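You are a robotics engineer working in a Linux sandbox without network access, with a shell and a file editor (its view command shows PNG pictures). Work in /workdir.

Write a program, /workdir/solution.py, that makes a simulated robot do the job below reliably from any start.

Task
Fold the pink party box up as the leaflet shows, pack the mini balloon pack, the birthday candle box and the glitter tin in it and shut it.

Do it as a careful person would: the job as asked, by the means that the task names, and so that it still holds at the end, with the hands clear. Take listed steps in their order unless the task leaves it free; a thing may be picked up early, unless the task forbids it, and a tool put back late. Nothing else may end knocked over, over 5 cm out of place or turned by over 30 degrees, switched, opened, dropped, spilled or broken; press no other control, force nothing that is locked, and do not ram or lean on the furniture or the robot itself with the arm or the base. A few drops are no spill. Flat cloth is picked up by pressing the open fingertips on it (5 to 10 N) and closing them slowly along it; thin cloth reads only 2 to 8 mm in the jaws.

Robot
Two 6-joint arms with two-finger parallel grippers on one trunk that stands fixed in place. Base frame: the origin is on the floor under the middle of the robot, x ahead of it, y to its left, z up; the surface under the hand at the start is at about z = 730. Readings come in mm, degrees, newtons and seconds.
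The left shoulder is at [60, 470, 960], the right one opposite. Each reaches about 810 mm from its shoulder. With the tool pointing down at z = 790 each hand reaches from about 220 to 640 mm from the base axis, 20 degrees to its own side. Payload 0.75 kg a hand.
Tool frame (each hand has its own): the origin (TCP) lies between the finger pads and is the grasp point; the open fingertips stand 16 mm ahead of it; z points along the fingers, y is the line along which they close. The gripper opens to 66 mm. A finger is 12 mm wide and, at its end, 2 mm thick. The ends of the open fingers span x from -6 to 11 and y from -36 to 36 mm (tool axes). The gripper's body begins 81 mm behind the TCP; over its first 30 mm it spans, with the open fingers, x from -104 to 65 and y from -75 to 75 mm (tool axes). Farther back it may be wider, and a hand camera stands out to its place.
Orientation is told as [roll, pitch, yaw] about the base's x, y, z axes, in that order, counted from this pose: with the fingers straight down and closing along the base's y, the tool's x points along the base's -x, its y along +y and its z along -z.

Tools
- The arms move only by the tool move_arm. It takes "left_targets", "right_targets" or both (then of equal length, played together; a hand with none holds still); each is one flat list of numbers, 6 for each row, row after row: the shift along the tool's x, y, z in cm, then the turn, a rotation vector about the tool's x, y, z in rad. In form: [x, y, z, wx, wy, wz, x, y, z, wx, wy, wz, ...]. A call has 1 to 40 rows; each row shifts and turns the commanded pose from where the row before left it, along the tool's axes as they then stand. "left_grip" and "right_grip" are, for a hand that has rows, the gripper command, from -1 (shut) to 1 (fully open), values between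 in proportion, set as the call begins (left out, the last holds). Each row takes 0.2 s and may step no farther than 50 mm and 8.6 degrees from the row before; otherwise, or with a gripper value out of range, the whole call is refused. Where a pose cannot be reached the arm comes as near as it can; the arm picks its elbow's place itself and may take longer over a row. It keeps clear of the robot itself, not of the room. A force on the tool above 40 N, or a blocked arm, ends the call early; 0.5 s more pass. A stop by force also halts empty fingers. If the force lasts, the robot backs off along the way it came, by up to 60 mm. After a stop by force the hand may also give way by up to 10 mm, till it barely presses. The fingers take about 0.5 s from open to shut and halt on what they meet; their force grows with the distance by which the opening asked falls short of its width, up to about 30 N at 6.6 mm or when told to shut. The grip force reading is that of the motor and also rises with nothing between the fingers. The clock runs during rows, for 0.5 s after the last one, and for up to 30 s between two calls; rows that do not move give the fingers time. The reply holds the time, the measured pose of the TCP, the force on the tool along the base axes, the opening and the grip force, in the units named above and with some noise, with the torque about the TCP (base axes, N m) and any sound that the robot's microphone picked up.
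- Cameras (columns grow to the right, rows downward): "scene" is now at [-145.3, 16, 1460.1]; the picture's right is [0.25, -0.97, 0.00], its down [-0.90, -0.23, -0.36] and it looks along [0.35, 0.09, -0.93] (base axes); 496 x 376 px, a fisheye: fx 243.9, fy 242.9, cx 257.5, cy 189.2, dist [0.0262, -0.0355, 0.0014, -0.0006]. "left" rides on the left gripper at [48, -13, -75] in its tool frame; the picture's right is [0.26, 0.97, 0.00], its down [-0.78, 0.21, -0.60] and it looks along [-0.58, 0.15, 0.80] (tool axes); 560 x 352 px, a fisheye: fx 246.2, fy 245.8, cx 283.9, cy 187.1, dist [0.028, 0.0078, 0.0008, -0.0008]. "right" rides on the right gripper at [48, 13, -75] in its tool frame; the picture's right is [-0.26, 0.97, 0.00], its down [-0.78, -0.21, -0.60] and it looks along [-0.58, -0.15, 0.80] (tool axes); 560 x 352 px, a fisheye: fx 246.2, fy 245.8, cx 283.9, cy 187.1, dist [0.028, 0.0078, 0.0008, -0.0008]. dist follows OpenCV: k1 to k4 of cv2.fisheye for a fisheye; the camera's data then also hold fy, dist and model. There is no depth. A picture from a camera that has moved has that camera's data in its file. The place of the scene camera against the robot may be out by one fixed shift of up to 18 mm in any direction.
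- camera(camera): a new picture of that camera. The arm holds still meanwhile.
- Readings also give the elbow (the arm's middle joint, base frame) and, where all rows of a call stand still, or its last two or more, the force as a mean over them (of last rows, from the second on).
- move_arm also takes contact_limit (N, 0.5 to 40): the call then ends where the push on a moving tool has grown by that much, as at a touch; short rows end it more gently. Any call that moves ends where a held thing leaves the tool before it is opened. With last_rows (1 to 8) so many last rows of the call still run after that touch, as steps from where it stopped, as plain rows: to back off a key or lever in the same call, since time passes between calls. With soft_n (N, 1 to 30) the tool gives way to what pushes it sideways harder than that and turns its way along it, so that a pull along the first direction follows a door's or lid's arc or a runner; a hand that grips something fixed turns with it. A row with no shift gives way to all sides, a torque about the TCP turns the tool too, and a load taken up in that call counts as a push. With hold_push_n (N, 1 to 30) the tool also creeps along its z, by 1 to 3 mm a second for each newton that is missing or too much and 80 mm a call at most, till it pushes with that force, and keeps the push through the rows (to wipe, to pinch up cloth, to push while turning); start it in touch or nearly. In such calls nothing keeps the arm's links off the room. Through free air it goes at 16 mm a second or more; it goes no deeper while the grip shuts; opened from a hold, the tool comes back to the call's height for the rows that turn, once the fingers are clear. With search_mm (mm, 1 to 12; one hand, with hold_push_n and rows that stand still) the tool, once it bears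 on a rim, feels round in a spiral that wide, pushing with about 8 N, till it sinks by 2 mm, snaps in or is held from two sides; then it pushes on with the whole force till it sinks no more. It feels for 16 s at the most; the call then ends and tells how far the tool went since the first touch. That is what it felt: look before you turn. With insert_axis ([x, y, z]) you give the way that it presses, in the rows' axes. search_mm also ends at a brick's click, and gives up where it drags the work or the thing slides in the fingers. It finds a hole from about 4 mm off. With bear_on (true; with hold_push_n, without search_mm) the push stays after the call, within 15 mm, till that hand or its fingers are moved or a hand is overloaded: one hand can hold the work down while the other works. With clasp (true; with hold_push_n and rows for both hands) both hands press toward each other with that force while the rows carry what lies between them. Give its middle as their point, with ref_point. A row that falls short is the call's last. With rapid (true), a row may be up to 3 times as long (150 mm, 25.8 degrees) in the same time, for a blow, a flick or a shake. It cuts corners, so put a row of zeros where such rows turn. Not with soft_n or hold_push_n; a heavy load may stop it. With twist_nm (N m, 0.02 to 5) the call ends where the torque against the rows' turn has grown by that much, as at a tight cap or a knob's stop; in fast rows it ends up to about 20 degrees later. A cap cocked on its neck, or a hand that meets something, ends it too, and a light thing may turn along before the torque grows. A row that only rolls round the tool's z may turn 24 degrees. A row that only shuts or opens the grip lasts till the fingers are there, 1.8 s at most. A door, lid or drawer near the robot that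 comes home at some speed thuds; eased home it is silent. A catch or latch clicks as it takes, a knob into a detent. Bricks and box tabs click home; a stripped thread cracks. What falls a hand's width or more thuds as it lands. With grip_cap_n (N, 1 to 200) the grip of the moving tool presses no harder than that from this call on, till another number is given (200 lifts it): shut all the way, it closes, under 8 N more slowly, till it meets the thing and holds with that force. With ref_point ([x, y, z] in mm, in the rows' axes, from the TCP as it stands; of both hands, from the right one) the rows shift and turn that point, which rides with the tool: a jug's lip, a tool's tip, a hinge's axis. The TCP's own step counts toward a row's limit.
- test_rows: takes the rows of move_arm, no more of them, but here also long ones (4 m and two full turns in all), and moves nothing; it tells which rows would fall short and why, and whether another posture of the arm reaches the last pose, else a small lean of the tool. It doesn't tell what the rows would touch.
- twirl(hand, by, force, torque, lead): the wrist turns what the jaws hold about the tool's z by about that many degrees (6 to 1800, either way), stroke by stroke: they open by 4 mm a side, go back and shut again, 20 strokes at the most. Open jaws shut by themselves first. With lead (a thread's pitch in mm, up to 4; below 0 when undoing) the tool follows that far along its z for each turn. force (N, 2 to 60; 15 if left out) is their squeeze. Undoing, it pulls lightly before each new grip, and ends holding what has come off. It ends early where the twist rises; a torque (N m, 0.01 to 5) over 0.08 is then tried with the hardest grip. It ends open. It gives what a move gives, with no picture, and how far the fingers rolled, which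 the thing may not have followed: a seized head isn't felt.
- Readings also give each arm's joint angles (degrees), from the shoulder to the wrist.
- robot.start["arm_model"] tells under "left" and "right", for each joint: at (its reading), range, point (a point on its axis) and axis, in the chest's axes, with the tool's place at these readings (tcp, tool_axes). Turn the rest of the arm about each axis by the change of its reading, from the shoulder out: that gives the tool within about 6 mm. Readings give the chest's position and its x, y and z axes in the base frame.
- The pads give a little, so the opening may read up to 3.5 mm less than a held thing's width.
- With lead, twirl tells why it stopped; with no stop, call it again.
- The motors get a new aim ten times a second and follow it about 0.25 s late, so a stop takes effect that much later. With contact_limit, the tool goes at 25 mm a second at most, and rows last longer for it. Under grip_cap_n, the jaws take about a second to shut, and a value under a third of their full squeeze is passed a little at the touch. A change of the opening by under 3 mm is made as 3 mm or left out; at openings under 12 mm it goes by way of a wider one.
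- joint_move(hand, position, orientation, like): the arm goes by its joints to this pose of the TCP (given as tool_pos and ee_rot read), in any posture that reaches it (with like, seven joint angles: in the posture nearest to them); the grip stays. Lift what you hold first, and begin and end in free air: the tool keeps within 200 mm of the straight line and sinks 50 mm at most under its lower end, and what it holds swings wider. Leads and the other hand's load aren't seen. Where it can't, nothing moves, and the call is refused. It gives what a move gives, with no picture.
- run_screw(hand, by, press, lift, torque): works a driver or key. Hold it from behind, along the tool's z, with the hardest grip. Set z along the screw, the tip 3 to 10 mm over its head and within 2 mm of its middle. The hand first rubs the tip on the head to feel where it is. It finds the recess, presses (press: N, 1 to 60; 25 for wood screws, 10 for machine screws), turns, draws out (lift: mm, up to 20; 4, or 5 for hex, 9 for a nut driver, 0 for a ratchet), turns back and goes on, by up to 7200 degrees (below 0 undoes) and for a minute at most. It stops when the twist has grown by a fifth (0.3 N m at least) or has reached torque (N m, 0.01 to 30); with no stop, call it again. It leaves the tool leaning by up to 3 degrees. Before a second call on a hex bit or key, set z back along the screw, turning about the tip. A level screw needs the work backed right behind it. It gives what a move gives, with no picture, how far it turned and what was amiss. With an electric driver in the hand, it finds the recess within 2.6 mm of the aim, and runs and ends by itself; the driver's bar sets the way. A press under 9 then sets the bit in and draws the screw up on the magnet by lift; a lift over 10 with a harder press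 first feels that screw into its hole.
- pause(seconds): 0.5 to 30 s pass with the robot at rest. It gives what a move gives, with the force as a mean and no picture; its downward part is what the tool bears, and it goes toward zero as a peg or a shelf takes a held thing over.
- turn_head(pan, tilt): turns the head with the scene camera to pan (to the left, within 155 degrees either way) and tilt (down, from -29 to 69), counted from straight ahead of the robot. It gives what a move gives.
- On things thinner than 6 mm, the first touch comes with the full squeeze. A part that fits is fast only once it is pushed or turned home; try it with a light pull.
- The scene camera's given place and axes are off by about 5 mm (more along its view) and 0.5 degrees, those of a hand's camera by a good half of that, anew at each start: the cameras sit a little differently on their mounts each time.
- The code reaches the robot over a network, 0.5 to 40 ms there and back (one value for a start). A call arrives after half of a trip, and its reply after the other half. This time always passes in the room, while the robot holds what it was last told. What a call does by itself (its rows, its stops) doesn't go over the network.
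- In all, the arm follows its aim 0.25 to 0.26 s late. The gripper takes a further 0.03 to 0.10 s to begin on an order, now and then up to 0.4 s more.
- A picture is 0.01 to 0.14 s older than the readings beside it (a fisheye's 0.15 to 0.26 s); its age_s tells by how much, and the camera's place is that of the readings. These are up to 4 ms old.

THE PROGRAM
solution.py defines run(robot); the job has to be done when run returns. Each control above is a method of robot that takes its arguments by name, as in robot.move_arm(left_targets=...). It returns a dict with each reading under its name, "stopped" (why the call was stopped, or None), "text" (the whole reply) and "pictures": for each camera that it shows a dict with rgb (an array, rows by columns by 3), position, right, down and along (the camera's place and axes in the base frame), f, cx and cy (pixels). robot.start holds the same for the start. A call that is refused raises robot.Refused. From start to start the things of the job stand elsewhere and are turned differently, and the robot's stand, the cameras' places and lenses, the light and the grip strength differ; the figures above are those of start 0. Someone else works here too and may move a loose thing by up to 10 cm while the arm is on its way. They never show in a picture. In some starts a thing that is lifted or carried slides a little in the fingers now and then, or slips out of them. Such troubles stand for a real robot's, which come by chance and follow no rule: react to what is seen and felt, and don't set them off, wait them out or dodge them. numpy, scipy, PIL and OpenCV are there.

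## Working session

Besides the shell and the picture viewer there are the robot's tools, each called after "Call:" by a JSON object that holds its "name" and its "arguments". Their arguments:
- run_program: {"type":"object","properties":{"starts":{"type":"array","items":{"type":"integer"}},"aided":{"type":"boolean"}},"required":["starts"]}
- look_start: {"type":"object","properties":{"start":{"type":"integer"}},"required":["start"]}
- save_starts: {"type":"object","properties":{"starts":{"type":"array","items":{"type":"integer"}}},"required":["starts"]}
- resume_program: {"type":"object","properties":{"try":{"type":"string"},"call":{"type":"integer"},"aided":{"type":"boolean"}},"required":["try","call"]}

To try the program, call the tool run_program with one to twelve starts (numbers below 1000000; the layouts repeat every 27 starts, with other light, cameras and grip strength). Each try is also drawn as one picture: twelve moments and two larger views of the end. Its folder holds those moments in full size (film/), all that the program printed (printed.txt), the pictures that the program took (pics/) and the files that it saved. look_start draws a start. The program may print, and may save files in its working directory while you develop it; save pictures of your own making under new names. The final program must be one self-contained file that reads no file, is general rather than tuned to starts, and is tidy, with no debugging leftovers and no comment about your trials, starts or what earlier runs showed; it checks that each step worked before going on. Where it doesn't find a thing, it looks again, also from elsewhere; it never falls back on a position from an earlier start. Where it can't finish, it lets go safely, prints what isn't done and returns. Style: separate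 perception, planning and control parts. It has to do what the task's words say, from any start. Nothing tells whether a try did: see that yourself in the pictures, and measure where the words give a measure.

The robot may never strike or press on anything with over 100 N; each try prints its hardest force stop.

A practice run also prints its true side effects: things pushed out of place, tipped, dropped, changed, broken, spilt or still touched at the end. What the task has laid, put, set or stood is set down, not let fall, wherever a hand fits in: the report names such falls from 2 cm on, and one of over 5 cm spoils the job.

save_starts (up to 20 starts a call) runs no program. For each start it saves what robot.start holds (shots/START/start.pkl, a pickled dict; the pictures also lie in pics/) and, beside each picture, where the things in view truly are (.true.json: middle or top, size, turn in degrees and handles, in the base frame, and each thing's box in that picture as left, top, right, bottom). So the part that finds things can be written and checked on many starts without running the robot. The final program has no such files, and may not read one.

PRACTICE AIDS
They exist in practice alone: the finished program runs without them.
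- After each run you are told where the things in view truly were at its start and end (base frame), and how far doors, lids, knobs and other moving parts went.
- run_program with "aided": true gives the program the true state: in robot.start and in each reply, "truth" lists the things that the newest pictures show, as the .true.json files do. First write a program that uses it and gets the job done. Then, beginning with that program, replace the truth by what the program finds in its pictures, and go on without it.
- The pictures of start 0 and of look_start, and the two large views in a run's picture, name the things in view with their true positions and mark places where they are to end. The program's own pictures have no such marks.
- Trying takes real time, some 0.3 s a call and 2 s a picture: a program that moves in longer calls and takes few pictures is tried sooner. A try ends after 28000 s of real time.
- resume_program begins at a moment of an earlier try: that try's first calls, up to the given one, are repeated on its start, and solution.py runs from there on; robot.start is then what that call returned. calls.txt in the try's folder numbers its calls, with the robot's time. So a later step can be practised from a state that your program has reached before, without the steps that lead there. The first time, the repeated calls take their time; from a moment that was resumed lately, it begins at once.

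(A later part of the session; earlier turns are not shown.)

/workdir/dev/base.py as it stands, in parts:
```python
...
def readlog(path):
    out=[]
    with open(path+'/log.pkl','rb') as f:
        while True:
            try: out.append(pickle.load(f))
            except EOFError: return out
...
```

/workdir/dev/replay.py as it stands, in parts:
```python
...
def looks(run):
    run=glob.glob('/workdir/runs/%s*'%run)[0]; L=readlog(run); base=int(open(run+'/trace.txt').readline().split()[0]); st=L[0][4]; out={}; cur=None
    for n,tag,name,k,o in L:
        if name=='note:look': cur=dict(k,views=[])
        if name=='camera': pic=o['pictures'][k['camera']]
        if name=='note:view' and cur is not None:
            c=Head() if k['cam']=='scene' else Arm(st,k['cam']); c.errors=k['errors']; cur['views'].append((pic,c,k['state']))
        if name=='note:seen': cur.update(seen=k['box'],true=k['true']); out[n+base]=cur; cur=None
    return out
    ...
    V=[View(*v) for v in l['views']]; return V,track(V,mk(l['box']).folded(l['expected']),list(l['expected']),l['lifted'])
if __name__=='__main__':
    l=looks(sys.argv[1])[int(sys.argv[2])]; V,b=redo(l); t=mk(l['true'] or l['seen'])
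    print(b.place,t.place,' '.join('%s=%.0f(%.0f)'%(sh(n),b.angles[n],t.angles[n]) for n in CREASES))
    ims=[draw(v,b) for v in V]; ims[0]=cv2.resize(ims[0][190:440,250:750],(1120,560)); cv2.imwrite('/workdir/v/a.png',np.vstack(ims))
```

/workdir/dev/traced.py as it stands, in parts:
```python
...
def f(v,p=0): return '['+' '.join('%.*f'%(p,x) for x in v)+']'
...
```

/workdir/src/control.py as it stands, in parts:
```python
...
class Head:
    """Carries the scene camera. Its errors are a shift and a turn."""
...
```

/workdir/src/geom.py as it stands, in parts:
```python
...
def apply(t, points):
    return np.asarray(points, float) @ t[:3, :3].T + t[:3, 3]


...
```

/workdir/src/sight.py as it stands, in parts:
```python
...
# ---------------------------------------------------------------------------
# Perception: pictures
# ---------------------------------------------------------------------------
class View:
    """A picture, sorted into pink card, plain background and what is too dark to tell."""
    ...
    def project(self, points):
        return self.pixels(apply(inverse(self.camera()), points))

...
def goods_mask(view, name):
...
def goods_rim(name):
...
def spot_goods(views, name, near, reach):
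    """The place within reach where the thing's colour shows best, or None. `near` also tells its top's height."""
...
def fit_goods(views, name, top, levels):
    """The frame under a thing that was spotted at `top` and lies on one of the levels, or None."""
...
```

```bash
cd /workdir; grep LOCATE runs/074_start29/trace.txt | cut -c1-120; cat > dev/p11.py <<'E'
from replay import *
import sight
def goodsviews(run):
    run=glob.glob('/workdir/runs/%s*'%run)[0]; L=readlog(run); base=int(open(run+'/trace.txt').readline().split()[0]); st=L[0][4]; out={}
    for n,tag,name,k,o in L:
        if name=='camera': pic=o['pictures'][k['camera']]
        if name=='note:view':
            c=Head() if k['cam']=='scene' else Arm(st,k['cam']); c.errors=k['errors']; out[n+base]=(pic,c,k['state'])
    R=[]
    for l in open(run+'/trace.txt'):
        w=l.replace('[',' ').replace(']',' ').split()
        if 'LOCATE' in l and 'true' in l and not isinstance(out[int(w[0])][1],Head): R.append((int(w[0]),w[3]+' '+w[4],View(*out[int(w[0])]),np.array(w[-4:],float)))
    return R
if __name__=='__main__':
  ims=[]
  for run in sys.argv[1:]:
    for n,name,v,t in goodsviews(run)[:5]:
        top=spot_goods([v],name,np.array([*t[:2],t[2]+16]),120); o=''; im=v.rgb[...,::-1].astype(np.uint8).copy(); m=goods_mask(v,name); im[m]=im[m]//2+[100,0,120]
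        old=sight.least_squares; C=[]
        def spy(*a,**k): r=old(*a,**k); C.append(r); return r
        sight.least_squares=spy
        for lv in(730,739):
            C.clear(); F=fit_goods([v],name,top,[lv]); r=min(C,key=lambda r:r.cost); o+=' %d: %s cost %.1f bias %.1f'%(lv,f(F[:2,3]-t[:2],1),r.cost,r.x[3])
        sight.least_squares=old
        for u in v.project(apply(F,goods_rim(name))): cv2.circle(im,tuple(np.int32(u).tolist()),1,(0,255,255),-1)
        print(run,n,name,o); ims.append(im)
  ims=ims[:2]+ims[-4:]; cv2.imwrite('/workdir/v/a.png',np.vstack([np.hstack(ims[i:i+2]) for i in(0,2,4)]))
E
python3 dev/p11.py 074_start27 074_start29
```

```text
311 510s LOCATE balloon pack [311.3 -98.3 730.0 -38.1] true[300 -98 739 144]
314 513s LOCATE balloon pack [306.2 -96.6 739.0 143.9] true[300 -98 739 144]
331 538s LOCATE candle box [427.2 -196.8 730.0 45.1] true[430 -207 739 137]
334 547s LOCATE candle box [436.5 -206.3 739.0 137.2] true[430 -207 739 137]
337 552s LOCATE candle box [436.5 -206.4 739.0 137.1] true[430 -207 739 137]
354 573s LOCATE glitter tin [379.9 -155.0 730.0 15.8] true[365 -152 739 140]
357 577s LOCATE glitter tin [371.3 -150.9 739.0 2.1] true[365 -152 739 140]
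360 580s LOCATE glitter tin [371.8 -151.2 739.0 -12.1] true[365 -152 739 140]
074_start27 312 balloon pack  730: [1.0 -2.2] cost 3.7 bias -2.6 739: [2.1 -1.8] cost 6.0 bias 0.9
074_start27 315 balloon pack  730: [2.6 -1.7] cost 4.4 bias -2.6 739: [1.7 -2.1] cost 5.5 bias 0.9
074_start27 318 balloon pack  730: [1.5 -2.1] cost 4.0 bias -2.5 739: [2.2 -1.8] cost 6.1 bias 1.0
074_start27 321 balloon pack  730: [2.5 -1.6] cost 4.0 bias -2.6 739: [1.7 -2.0] cost 5.6 bias 0.9
074_start27 324 balloon pack  730: [1.4 -2.3] cost 4.0 bias -2.5 739: [2.2 -2.0] cost 5.7 bias 1.0
074_start29 314 balloon pack  730: [5.7 0.5] cost 5.0 bias -3.4 739: [6.2 1.4] cost 4.4 bias 0.1
074_start29 334 candle box  730: [8.0 0.0] cost 6.2 bias -2.8 739: [6.5 0.7] cost 4.8 bias 0.1
074_start29 337 candle box  730: [6.8 1.5] cost 5.7 bias -2.3 739: [6.5 0.6] cost 5.5 bias 0.3
074_start29 357 glitter tin  730: [4.8 1.8] cost 4.0 bias -2.5 739: [6.3 1.1] cost 2.4 bias -0.4
074_start29 360 glitter tin  730: [5.8 1.0] cost 4.1 bias -2.4 739: [6.8 0.8] cost 2.7 bias -0.5
```

```bash
cd /workdir && ls && wc -l src/*.py dev/*.py
```

```text
dev
dry.sh
log.pkl
old
pics
runs
shots
solution.py
src
start0
v
    92 src/box.py
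   254 src/control.py
    93 src/geom.py
    83 src/kinematics.py
   220 src/plan.py
   102 src/room.py
   319 src/sight.py
   561 src/steps.py
    97 src/watch.py
    46 dev/base.py
    37 dev/cal1.py
    33 dev/cal2.py
    35 dev/cal3.py
    17 dev/cam.py
    43 dev/clear.py
    50 dev/dry.py
    37 dev/e17.py
    28 dev/e20.py
    15 dev/e21.py
    21 dev/e22.py
     9 dev/edit.py
   101 dev/exp.py
    55 dev/fit0.py
    71 dev/flat.py
    17 dev/geo.py
    80 dev/job.py
    24 dev/kin.py
    16 dev/opt.py
    18 dev/over.py
    32 dev/p1.py
     7 dev/p10.py
    27 dev/p11.py
    18 dev/p2.py
    12 dev/p3.py
    10 dev/p4.py
    10 dev/p5.py
    19 dev/p6.py
    12 dev/p7.py
    24 dev/p8.py
    11 dev/p9.py
    12 dev/pics.py
   111 dev/prims.py
    12 dev/rect.py
    20 dev/replay.py
    52 dev/rig.py
    14 dev/sheet.py
     9 dev/t1.py
    18 dev/t10.py
    27 dev/t11.py
     4 dev/t12.py
    22 dev/t14.py
    11 dev/t15.py
    16 dev/t16.py
     8 dev/t17.py
    18 dev/t18.py
    26 dev/t19.py
     7 dev/t2.py
    24 dev/t20.py
    39 dev/t21.py
    14 dev/t22.py
    37 dev/t23.py
    15 dev/t24.py
    38 dev/t25.py
    28 dev/t26.py
     5 dev/t27.py
     5 dev/t28.py
    16 dev/t29.py
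    16 dev/t3.py
    12 dev/t4.py
    16 dev/t5.py
    12 dev/t6.py
    13 dev/t7.py
    26 dev/t8.py
    13 dev/t9.py
    12 dev/tips.py
    87 dev/traced.py
    16 dev/v1.py
    37 dev/v2.py
    39 dev/v3.py
  3663 total
```

```bash
cd /workdir && cat src/steps.py
```

```text
from watch import *

# ---------------------------------------------------------------------------
# The job, step by step
# ---------------------------------------------------------------------------

WORKPLACE = np.array([350.0, 158.0, 0.0])
PACKING_PLACE = np.array([335.0, 106.0, 43.0])
CLOSING_PLACE = np.array([315.0, 105.0, 0.0])
SETTING_TIME = 8.0
TABLE_FRICTION = 0.45


def side_creases(side):
    return [f"{SIDE_NAME[side]} {part}" for part in ("outer wall", "wall top", "inner wall")]


class Job(Lookout):

    def __init__(self, robot):
        super().__init__(robot)
        self.first_place = None
        self.packed = []

    def approach(self, arm, plan, gap, lifted=False):
        """Takes the hand to the pose that `plan` gives for the box, and on if the box then shows elsewhere."""
        for _ in range(3):
            target = plan(self.box)
            self.swing(arm, target, gap=gap, grip_cap_n=200)
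            self.look(arm, lifted=lifted)
            if gap_between(plan(self.box), target)[0] < 14:
                return
        raise Trouble("the box does not stay in its place")

    def pinch(self, arm):
        self.grip(arm, 0, still=3, grip_cap_n=200)
        self.check_hold(arm)

    @staticmethod
    def check_hold(arm):
        if arm.gap < 0.5:
            raise Trouble(f"the {arm.side} hand does not hold the card")

    def check_fold(self, name, least):
        if self.box.angles[name] < least:
            raise Trouble(f"the {name} stands at only {self.box.angles[name]:.0f} degrees")

    # The front wall and the back wall

    def drag_blank(self):
        """Slides the blank under both fingertips to where the left hand can work on its front wall."""
        arm, goal = self.left, np.array([np.clip(self.first_place[0] - 35, 364, 415), 220, 0])
        for _ in range(4):
            if (np.abs(self.box.place - goal) < [12, 14, 12]).all():
                return
            self.approach(arm, lambda box: raised(drag_stance(box), 70), OPENING)
            self.press(arm, drag_stance(self.box), 20)
            moved = Box(*goal, self.box.angles)
            target = moved.frame @ inverse(self.box.frame) @ arm.goal
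            way = (target - arm.goal)[:3, 3]
            arm.push = arm.push + 20 * TABLE_FRICTION * way / (np.linalg.norm(way) + 5)
            self.move(arm, [target], speed=60, spin=20)
            self.box = Box(*(arm.hand @ inverse(target) @ moved.frame)[:2, 3], goal[2], moved.angles)
            arm.push = -20 * Z
            self.move(arm, [arm.hand])
            self.let_up(arm, [raised(arm.goal, 12), raised(arm.goal, 70)])
            self.look(arm)

    def lever_front_wall(self):
        """The jaws squeeze between the wall's edge and the card inside its crease, and the hand rolls."""
        arm, name = self.left, "front wall"
        panel, start = PANELS[name], np.radians(self.box.angles[name])
        self.approach(arm, lambda box: raised(lever_stance(box)[0], 45 + panel.length * np.sin(start)), OPENING)
        stance, inset, span = lever_stance(self.box)
        axes, fresh = self.box.frame[:3, :3], start < 0.15
        inner, top = -np.sign(stance[:3, 1] @ axes @ panel.out), 57 if fresh else 52
        self.move(arm, [raised(stance, 30 + panel.length * np.sin(start))])
        self.press(arm, stance, 20)
        arm.aim, arm.trim[:], arm.push_point = arm.joints.copy(), 0, np.array([1.2, inner * 32, 0])
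        self.move(arm, [pose(axes @ panel.out * ((65.3 - span) / 2 + 1)) @ arm.goal], gap=0, grip_cap_n=13, still=6)
        hand, tip = arm.hand, np.array([1.2, inner * arm.gap / 2, 0])
        arm.aim, arm.trim[:], arm.push_point = arm.joints.copy(), 0, tip

        def at(roll):
            shift = inner * inset * (np.cos(start) - np.cos(start + np.radians(1.1 * roll))) / 2
            return hinge(apply(hand, tip), axes @ panel.axis, roll) @ hand @ pose([0, shift, 0])
        if fresh:
            self.move(arm, [at(1.1)], still=1)
        self.move(arm, [at(r) for r in np.linspace(0, top, 11)[1:]], spin=40, still=2 if fresh else 18, grip_cap_n=10)
        self.move(arm, [at(top - r) for r in (6, 12, 18)], spin=40)
        if arm.gap > 35:
            rest = 0.6 * (np.degrees(start) + 1.1 * top) - 8
            self.let_up(arm, [raised(arm.goal, h) for h in (6, 14, 60)], gap=arm.gap + 12, grip_cap_n=200)
        else:
            rest = 74
            self.let_up(arm, [raised(arm.hand, 6)])
            self.let_go(arm, arm.gap + 14, 80)
        self.move(arm, [raised(stance, 100)], gap=OPENING)
        self.look(arm, expected={name: rest})

    def raise_front_wall(self):
        """Pinches the wall and folds it far over, so that it springs back to about upright. Keeps hold of it."""
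        arm = self.left
        overhang = max(0, PANELS["front wall"].length * np.cos(np.radians(self.box.angles["front wall"])) - 24)
        self.approach(arm, lambda box: raised(pose(-overhang * box.frame[:3, 0]) @ wall_grip(box, 85), 70), OPENING)
        grip = wall_grip(self.box, 85)
        wide = pose(-overhang * self.box.frame[:3, 0]) @ grip
        self.move(arm, [raised(wide, 40), raised(wide, -1), raised(grip, -1)])
        self.move(arm, [grip], gap=0, grip_cap_n=200, still=3)
        self.check_hold(arm)
        self.move(arm, [wall_grip(self.box, a) for a in np.linspace(85, 141, 8)[1:]], spin=25)
        self.wait(SETTING_TIME)
        self.move(arm, [wall_grip(self.box, a) for a in np.linspace(141, 85, 8)[1:]], spin=25)
        self.box = self.box.folded({"front wall": 85})

    def hand_over(self):
        """The left hand lifts the front of the blank and the right one takes it by its right flap."""
        left, right, start, angles = self.left, self.right, self.box.place, self.box.angles

        def lifted(f):
            place = start + (np.array([340, 150, 0]) - start) * np.clip(1.4 * f - 0.4, 0, 1)
            return Box(*place, angles, pitched(255, -30 * min(1, 1.5 * f)))
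        self.move(left, [wall_grip(lifted(f), 85) for f in np.linspace(0, 1, 9)[1:]], speed=70, spin=20)
        self.box = lifted(1)
        self.check_hold(left)
        self.approach(right, lambda box: backed(flap_grip(box, RIGHT, 132), 110), 56, lifted=True)
        self.move(right, [flap_grip(self.box, RIGHT, 132)])
        self.pinch(right)
        self.let_go(left, 40, 110)
        self.box = self.box.folded({"front wall": 82})

    def hold_out(self, place, tilt):
        """The right hand carries the blank to that pose; it rolls a little, since the blank droops."""
        hold = flap_grip(Box(*place, tilt=tilt), RIGHT, 132)
        self.box = Box(*place, self.box.angles, tilt)
        self.move(self.right, [hinge(hold[:3, 3], self.box.frame[:3, 0], 4.5) @ hold], spin=25)
        self.check_hold(self.right)

    def crease_flap(self, side):
        """Bends a side flap up at the first crease of the wall's top, which then gives way before the second."""
        arm, grip = self.arm_at(side), flap_grip(self.box, side, 141)
        self.move(arm, [grip])
        self.pinch(arm)
        bent = [hinge(apply(grip, 3 * Z), side * self.box.frame[:3, 0], a) @ grip for a in np.linspace(0, 104, 12)]
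        self.move(arm, bent[1:], spin=35, speed=150)
        self.move(arm, bent[-2:4:-1], spin=35)
        self.let_go(arm, 40)
        self.box = self.box.folded({SIDE_NAME[side] + " wall top": 46})

    def crease_left_flap(self):
        self.hold_out((350, 25, 0), pitched(-5, 5, 165))
        self.approach(self.left, lambda box: backed(flap_grip(box, LEFT, 141), 90), 60, lifted=True)
        self.crease_flap(LEFT)

    def take_back_wall(self):
        """The right hand holds the blank out and the left one takes it by its back wall."""
        left, place, tilt = self.left, (330, 60, 22), pitched(-5, 22, 190)
        self.swing(left, raised(backed(back_grip(Box(*place, tilt=tilt)), 130), 30), gap=56)
        self.hold_out(place, tilt)
        self.approach(left, lambda box: backed(back_grip(box), 90), 56, lifted=True)
        self.move(left, [back_grip(self.box)])
        self.pinch(left)

    def crease_right_flap(self):
        self.grip(self.right, 20)
        self.crease_flap(RIGHT)
        self.park(self.right)
        self.check_hold(self.left)

    def raise_back_wall(self):
        """Sets the blank down by its back wall and folds that far over."""
        arm, landing, folding = self.left, np.array([335.0, 170, 18]), np.array([362.0, 205, 6])

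        def at(angle, place, height=1.0):
            return raised(back_grip(Box(*place, {"back wall": angle})), height)
        self.move(arm, [at(36, landing - [18, 0, 0], 62)], speed=90)
        self.move(arm, [at(38, landing - [5, 0, 0], 30), at(44, landing, 3)], speed=50)
        self.box = Box(*landing, self.box.angles)
        self.move(arm, [at(a, landing + (folding - landing) * min(1, (a - 44) / 60))
                        for a in np.linspace(44, 138, 16)[1:]], spin=25)
        self.wait(SETTING_TIME)
        self.move(arm, [at(a, folding) for a in np.linspace(138, 86, 8)[1:]], spin=25)
        self.move(arm, [at(84, WORKPLACE)], speed=70)
        self.let_go(arm, 40)
        self.box = Box(*WORKPLACE, {"front wall": 80})
        self.look(arm, expected={"back wall": 78, "left wall top": 46, "right wall top": 46})

    def raise_long_walls(self):
        if self.box.angles["back wall"] < 60:
            self.drag_blank()
            for _ in range(5):
                if self.box.angles["front wall"] < 50:
                    self.lever_front_wall()
            self.check_fold("front wall", 45)
            self.raise_front_wall()
            self.hand_over()
            if self.box.angles["left wall top"] < 20:
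                self.crease_left_flap()
            self.take_back_wall()
            self.crease_right_flap()
            self.raise_back_wall()
        self.check_fold("front wall", 65)
        self.check_fold("back wall", 65)

    # The ears

    def hold(self, side):
        """That side's hand holds the blank down on the table."""
        arm = self.arm_at(side)
        self.approach(arm, lambda box: backed(hold_down(box, side), 90), 60)
        self.press(arm, hold_down(self.box, side), 20)

    def fold_ear(self, side, end):
        arm, name = self.arm_at(side), f"{SIDE_NAME[side]} {end} ear"
        first = min(self.box.angles[name], 60)

        def start(box):
            return ear_push(box, side, end, first, away=EAR_GAP[end] / 2 - 3)
        self.approach(arm, lambda box: pose(side * 42 * box.frame[:3, 1] + 26 * Z) @ start(box), EAR_GAP[end])
        self.move(arm, [start(self.box)])
        self.move(arm, [ear_push(self.box, side, end, a) for a in np.linspace(first, 143, 16)[1:]], speed=60)
        self.wait(SETTING_TIME)
        path = [ear_push(self.box, side, end, a, away=1) for a in np.linspace(143, 72, 6)[1:]]
        self.move(arm, path + [raised(path[-1], 60)], speed=80)
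        self.look(arm, expected={name: 84})
        self.check_fold(name, 60)

    def fold_ears(self):
        for side, ends in ((RIGHT, ("back", "front")), (LEFT, ("front", "back"))):
            ends = [end for end in ends if self.box.angles[f"{SIDE_NAME[side]} {end} ear"] < 60]
            if ends:
                self.hold(-side)
                for end in ends:
                    self.fold_ear(side, end)
                if side == RIGHT:
                    self.release(self.left)

    # The side walls

    def tow(self, arm, place):
        """Slides the box by the wall that the hand holds."""
        moved = Box(*place, self.box.angles)
        self.move(arm, [moved.frame @ inverse(self.box.frame) @ arm.goal], speed=70)
        self.box = moved

    def shift_box(self, place):
        """The left hand takes the box by its finished left wall and slides it. Keeps hold of it."""
        arm = self.left
        self.approach(arm, lambda box: raised(wall_pinch(box, LEFT), 60), 36)
        self.move(arm, [raised(wall_pinch(self.box, LEFT), 40), wall_pinch(self.box, LEFT)])
        self.pinch(arm)
        self.tow(arm, place)

    def raise_side(self, side, slide=0.0):
        """Takes the side flap by its inner wall and draws the outer wall up, while the other hand slides the box."""
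        arm, names = self.arm_at(side), side_creases(side)
        first, last = ((0, 88), (84, 28)) if side == LEFT else ((0, 60), (76, 20))

        def start(box):
            grip, edge = side_grip(box, side, *first), apply(box.frames()[names[2]], [-14, side * 197, CARD / 2])
            return pose(edge - apply(grip, -20 * Z)) @ grip
        self.approach(arm, lambda box: backed(start(box), 60), 40)
        box = self.box
        self.move(arm, [start(box), side_grip(box, side, *first)], speed=70)
        self.pinch(arm)
        shift = slide * box.frame[:3, 1]
        way = [pose(t * shift) @ side_grip(box, side, *(np.array(first) + t * np.subtract(last, first)))
               for t in np.linspace(0, 1, 10)[1:]]
        self.move(arm, way, speed=60, partner=pose(shift) @ self.other(arm).goal if slide else None)
        box = self.box = Box(*(box.place + shift), box.angles)
        self.wait(SETTING_TIME / 2)
        self.move(arm, [side_grip(box, side, 62, 32), side_grip(box, side, 48, 36)], speed=60)
        self.let_go(arm, 30, 45)
        self.box = box.folded({names[1]: 38})
        self.look(arm, expected={names[0]: 42})
        self.check_fold(names[0], 20)

    def hold_ridge(self, side, lean=18):
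        """That side's hand holds the box down by its finished wall."""
        arm = self.arm_at(side)
        self.approach(arm, lambda box: backed(ridge_hold(box, side, lean), 50), 50)
        self.press(arm, ridge_hold(self.box, side, lean), 16)

    def draw_ears(self, side):
        """Two fingers bear on the ears' top edges and draw them together, which holds both long walls upright."""
        arm = self.arm_at(side)

        def draw(box, part=0.0):
            return ear_draw(box, side, *(a + part * (96 - a) for a in (box.angles["front wall"], box.angles["back wall"])))
        self.approach(arm, lambda box: raised(backed(draw(box)[0], 50), 30), draw(self.box)[1])
        stance, gap = draw(self.box)
        self.move(arm, [raised(stance, 14)], gap=gap)
        self.press(arm, stance, 6)
        for part in (0.33, 0.67, 1):
            stance, gap = draw(self.box, part)
            arm.push = -(6 + 6 * part) * Z
            self.move(arm, [stance])
            self.grip(arm, gap, still=1)
        self.box = self.box.folded({"front wall": 88, "back wall": 88})

    def roll_side(self, side):
        """Pushes the flap over the ears, then squeezes it till its tab locks. Keeps hold of the wall."""
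        arm, names = self.arm_at(side), side_creases(side)
        self.look(arm)
        box = self.box
        rest = [box.angles[name] for name in names]
        start = roll_push(box, side, rest, 42, OPENING, away=20)
        self.move(arm, [raised(start, 40), start], gap=OPENING)
        states = np.vstack([np.linspace(rest, (87, 55, 0), 5)[1:], np.linspace((87, 55, 0), (89, 94, 20), 6)[1:]])
        self.move(arm, [roll_push(box, side, angles, 42, OPENING) for angles in states], speed=60)
        if (arm.hand - arm.goal)[2, 3] > 9:
            raise Trouble(f"the {names[2]} does not give way")
        for fold in (128, 141, 152):
            gap = 10 + 44 * np.sin(np.radians(fold))
            self.move(arm, [roll_push(box, side, (90, 96, fold - 96), 44, gap, -4)], gap=gap)
        self.heard = ""
        self.move(arm, [wall_squeeze(box, side, 18, 26, -5)], gap=0, still=3, grip_cap_n=20)
        if arm.gap > 11:
            self.move(arm, [wall_squeeze(box, side, 18, gap, lean) for gap, lean in ((21, 2), (14, 8))], spin=12, still=2)
        self.lock_tab(side)
        ears = {f"{SIDE_NAME[side]} {end} ear": 90 for end in ("front", "back")}
        self.box = box.folded({**dict(zip(names, (90, 81, 99))), **ears})

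    def lock_tab(self, side):
        """Rolling the shut jaws inward draws the inner wall down along the outer one, till the tab clicks."""
        arm, box = self.arm_at(side), self.box
        for height in (18, 14, 11, 10, 10, 10):
            self.move(arm, [wall_squeeze(box, side, height, 9.5, -9)], spin=12, still=1, grip_cap_n=20)
            if "click" in self.heard:
                break
            self.move(arm, [wall_squeeze(box, side, height - 7, 9.5, -6)], speed=10, still=1, grip_cap_n=12)
            if "click" in self.heard:
                break
            self.move(arm, [wall_squeeze(box, side, height - 4, 9.5, 5)], spin=15, grip_cap_n=5)
        else:
            raise Trouble(f"the {SIDE_NAME[side]} tab does not lock")
        self.move(arm, [wall_squeeze(box, side, arm.hand[2, 3] - TABLE, 9.5, 0)], spin=15, grip_cap_n=200)

    def close_left_side(self):
        """Ends with the left hand holding the finished wall."""
        right = self.right
        if self.box.angles["left outer wall"] < 20:
            if not right.push.any():
                self.hold(RIGHT)
            self.raise_side(LEFT)
            self.release(right)
        else:
            self.approach(self.left, lambda box: flap_watch(box, LEFT), OPENING)
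        self.draw_ears(RIGHT)
        self.roll_side(LEFT)
        self.let_up(right, [raised(right.hand, 12), raised(backed(right.hand, 60), 40)], gap=30)

    def close_right_side(self):
        left, right = self.left, self.right
        if self.box.angles["right outer wall"] < 20:
            if left.gap > 12:
                self.shift_box(self.box.place)
            self.tow(left, (318, 185, 0))
            self.raise_side(RIGHT, -80)
            self.let_go(left, 36, 70)
        else:
            self.move_box(CLOSING_PLACE)
            self.approach(right, lambda box: flap_watch(box, RIGHT), OPENING)
        self.hold_ridge(LEFT)
        self.roll_side(RIGHT)
        self.let_go(right, 28, 70)
        self.release(left)
        self.park(right)

    # The goods

    def pick_up(self, name, spot):
        """Takes one of the goods. Returns the hand's poses where it was taken and for setting it down on the spot."""
        arm, (_, width, height) = self.right, GOODS[name]
        frame = self.find(name)
        for _ in range(5):
            hover = raised(plan_grasp(arm, name, frame, spot)[0], 70)
            self.swing(arm, hover, gap=OPENING)
            seen = self.locate(name, [self.view(arm)], apply(frame, height * Z), 120)
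            frame = self.find(name) if seen is None else seen
            pick, place = plan_grasp(arm, name, frame, spot)
            if seen is not None and (np.array(gap_between(raised(pick, 70), hover)) < [12, 25]).all():
                break
        else:
            raise Trouble(f"the {name} does not stay in its place")
        self.glide(arm, raised(pick, 20), gap=min(OPENING, width + 22))
        self.move(arm, [pick], speed=40)
        self.grip(arm, 0, still=5, grip_cap_n=14)
        self.move(arm, [raised(pick, 80)])
        return pick, place

    def check_carried(self, name):
        if abs(self.right.gap - GOODS[name][1]) > 8:
            raise Trouble(f"the {name} is not in the hand")

    def pack(self, name):
        arm, level = self.right, CARD + sum(GOODS[other][2] for other in self.packed)
        spot = pose([5, 0, level])
        pick, place = self.pick_up(name, self.box.frame @ spot)
        place = inverse(self.box.frame) @ place
        self.check_carried(name)
        self.approach(arm, lambda box: raised(box.frame @ place, 90 - level), None)
        self.check_carried(name)
        place = self.box.frame @ place
        self.glide(arm, raised(place, 60 - level))
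        self.move(arm, [raised(place, 0.5)], speed=50)
        self.grip(arm, GOODS[name][1] + 9, still=2, grip_cap_n=200)
        self.move(arm, [raised(place, 85 - level), raised(place, 120 - level)], gap=None)
        if spot_goods([self.view(arm)], name, apply(self.box.frame @ spot, GOODS[name][2] * Z), 30) is None:
            raise Trouble(f"the {name} is not in the box")
        self.packed.append(name)

    def move_box(self, place):
        if (np.abs(self.box.place - place) > [12, 12, 6]).any():
            self.shift_box(place)
            self.let_go(self.left, 30, 60)

    def pack_goods(self):
        self.move_box(PACKING_PLACE)
        self.park(self.left)
        for name in GOODS:
            if name not in self.packed:
                self.pack(name)
        self.park(self.right)

    # The lid

    def bend_flap(self, name, side, top, slope):
        """Pinches a flap of the lid by its corner and turns it about its crease."""
        arm, first = self.arm_at(side), self.box.angles[name]
        self.approach(arm, lambda box: backed(corner_grip(box, name, side, first, slope), 55), 30)
        box, rest = self.box, 0.59 * top - 8
        self.move(arm, [corner_grip(box, name, side, first, slope)], speed=70)
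        self.pinch(arm)
        self.move(arm, [corner_grip(box, name, side, a, slope) for a in np.linspace(first, top, 9)[1:]], spin=30, still=5)
        self.move(arm, [corner_grip(box, name, side, a, slope) for a in np.linspace(top, rest, 5)[1:]], spin=40)
        self.let_go(arm, 20, 45)
        self.look(arm, expected={name: rest})
        self.check_fold(name, 18)

    def crimp_flap(self, name, side, top, slope):
        """Folds a bent flap nearly flat on the lid, so that it springs back to a little over square."""
        arm, box = self.arm_at(side), self.box
        start = box.angles[name] - 8
        self.swing(arm, backed(crimp_grip(box, name, side, start, 38, slope), 40), gap=38)
        self.move(arm, [crimp_grip(box, name, side, a, 38, slope) for a in np.linspace(start, 128, 8)], speed=50)
        for angle in (145, top):
            gap = 1.5 + 34 * np.sin(np.radians(angle))
            self.move(arm, [crimp_grip(box, name, side, angle, gap, slope)], gap=gap, still=2, grip_cap_n=15)
        self.wait(SETTING_TIME)
        self.move(arm, [crimp_grip(box, name, side, 135, 40, slope)], gap=40, grip_cap_n=200)
        path = [crimp_grip(box, name, side, a, 40, slope) for a in (115, 95)]
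        self.move(arm, path + [backed(path[-1], 50)])
        self.look(arm, expected={name: 0.63 * (top - 7.6)})
        self.check_fold(name, 80)

    def fold_wing(self, side, bend_slope, crimp_slope):
        name = SIDE_NAME[side] + " lid wing"
        if self.box.angles[name] < 18:
            self.bend_flap(name, side, 75, bend_slope)
        if self.box.angles[name] < 80:
            self.crimp_flap(name, side, 160, crimp_slope)

    def fold_lid_flaps(self):
        self.move_box(CLOSING_PLACE)
        if self.box.angles["right lid wing"] < 80:
            self.hold_ridge(LEFT, 35)
            if self.box.angles["tuck flap"] < 18:
                self.bend_flap("tuck flap", RIGHT, 88, 16)
            self.fold_wing(RIGHT, 32, 70)
            self.release(self.left)
        self.hold_ridge(RIGHT, 35)
        self.fold_wing(LEFT, 26, 66)

    def shut_lid(self):
        """One finger pushes the lid down while the other holds the tuck flap in, till that is behind the front wall."""
        arm = self.left
        if not self.right.push.any():
            self.move_box(CLOSING_PLACE)
            self.hold_ridge(RIGHT, 35)
        span = np.linalg.norm(np.subtract(*lid_span(self.box, 0, TUCKED)))

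        def start(box):
            return lid_hand(box, box.angles["lid"], box.angles["tuck flap"] - 10, span, -1)
        self.approach(arm, lambda box: raised(start(box), 50), span)
        box = self.box
        self.move(arm, [start(box)], speed=60)
        states = [*np.linspace((box.angles["lid"], box.angles["tuck flap"] - 10), (6, 80), 5)[1:], (10, 95), (16, 109)]
        states += [(lid, TUCKED) for lid in (24, 34, 44, 50, 57, 63, 70)]
        self.move(arm, [lid_hand(box, *state, span, -1) for state in states], speed=50)
        self.move(arm, [lid_hand(box, 74, TUCKED, 50, 1)], gap=50)
        self.move(arm, [lid_hand(box, 77, TUCKED, OPENING, 1)], gap=OPENING)
        self.move(arm, [lid_hand(box, a, TUCKED, OPENING, 1) for a in (83, 90)], speed=30)
        arm.push = -8 * Z
        self.grip(arm, OPENING)
        self.wait(SETTING_TIME)
        self.let_up(arm, [raised(arm.goal, 15), raised(arm.goal, 80)], speed=40)
        self.release(self.right)
        self.box = box.folded({"tuck flap": 89})
        self.look(self.left, self.right, expected={"lid": 90})
        self.check_fold("lid", 82)

    # The whole

    def get_ready(self):
        self.calibrate()
        self.first_place = self.box.place

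    def clear_hands(self):
        """Opens both hands and takes them out of the way, first the one that has more room."""
        arms = sorted((self.left, self.right), key=lambda arm: -way_out(arm, self.other(arm), self.box)[0])
        for action in (self.back_out, self.park):
            for arm in arms:
                try:
                    action(arm)
                except (Trouble, self.robot.Refused) as trouble:
                    print(f"The {arm.side} hand is hindered: {trouble}")

    def back_out(self, arm):
        out = way_out(arm, self.other(arm), self.box)[1]
        arm.aim, arm.trim[:] = arm.joints.copy(), 0
        self.let_up(arm, [blend(arm.hand, out, 0.06)])
        self.move(arm, [arm.goal, arm.goal, out], gap=arm.gap + 16, grip_cap_n=200)

    def stages(self):
        """What each stage is called, what does it and which creases it works on."""
        ears = [name for name in PANELS if "ear" in name]
        return [("finding the blank", self.get_ready, []),
                ("raising the front and back walls", self.raise_long_walls, ["back wall", "front wall", "left wall top"]),
                ("folding in the ears", self.fold_ears, ears),
                ("rolling the left wall", self.close_left_side, side_creases(LEFT)),
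                ("rolling the right wall", self.close_right_side, side_creases(RIGHT)),
                ("packing the goods", self.pack_goods, []),
                ("folding the lid's flaps", self.fold_lid_flaps, ["tuck flap", "left lid wing", "right lid wing"]),
                ("shutting the lid", self.shut_lid, ["lid", "tuck flap"])]

    def attempt(self, what, stage, creases, tries=3):
        for again in range(tries):
            try:
                if again:
                    self.survey(creases)
                stage()
                return True
            except (Trouble, self.robot.Refused) as trouble:
                print(f"Trouble in {what}: {trouble}")
                self.clear_hands()
        return False

    def run(self):
        stages = self.stages()
        while stages and self.attempt(*stages[0]):
            stages.pop(0)
        if stages:
            print("Not done: " + ", ".join(stage[0] for stage in stages) + ".")
        else:
            self.clear_hands()
            print("The box is folded, packed and shut.")


def run(robot):
    Job(robot).run()
```

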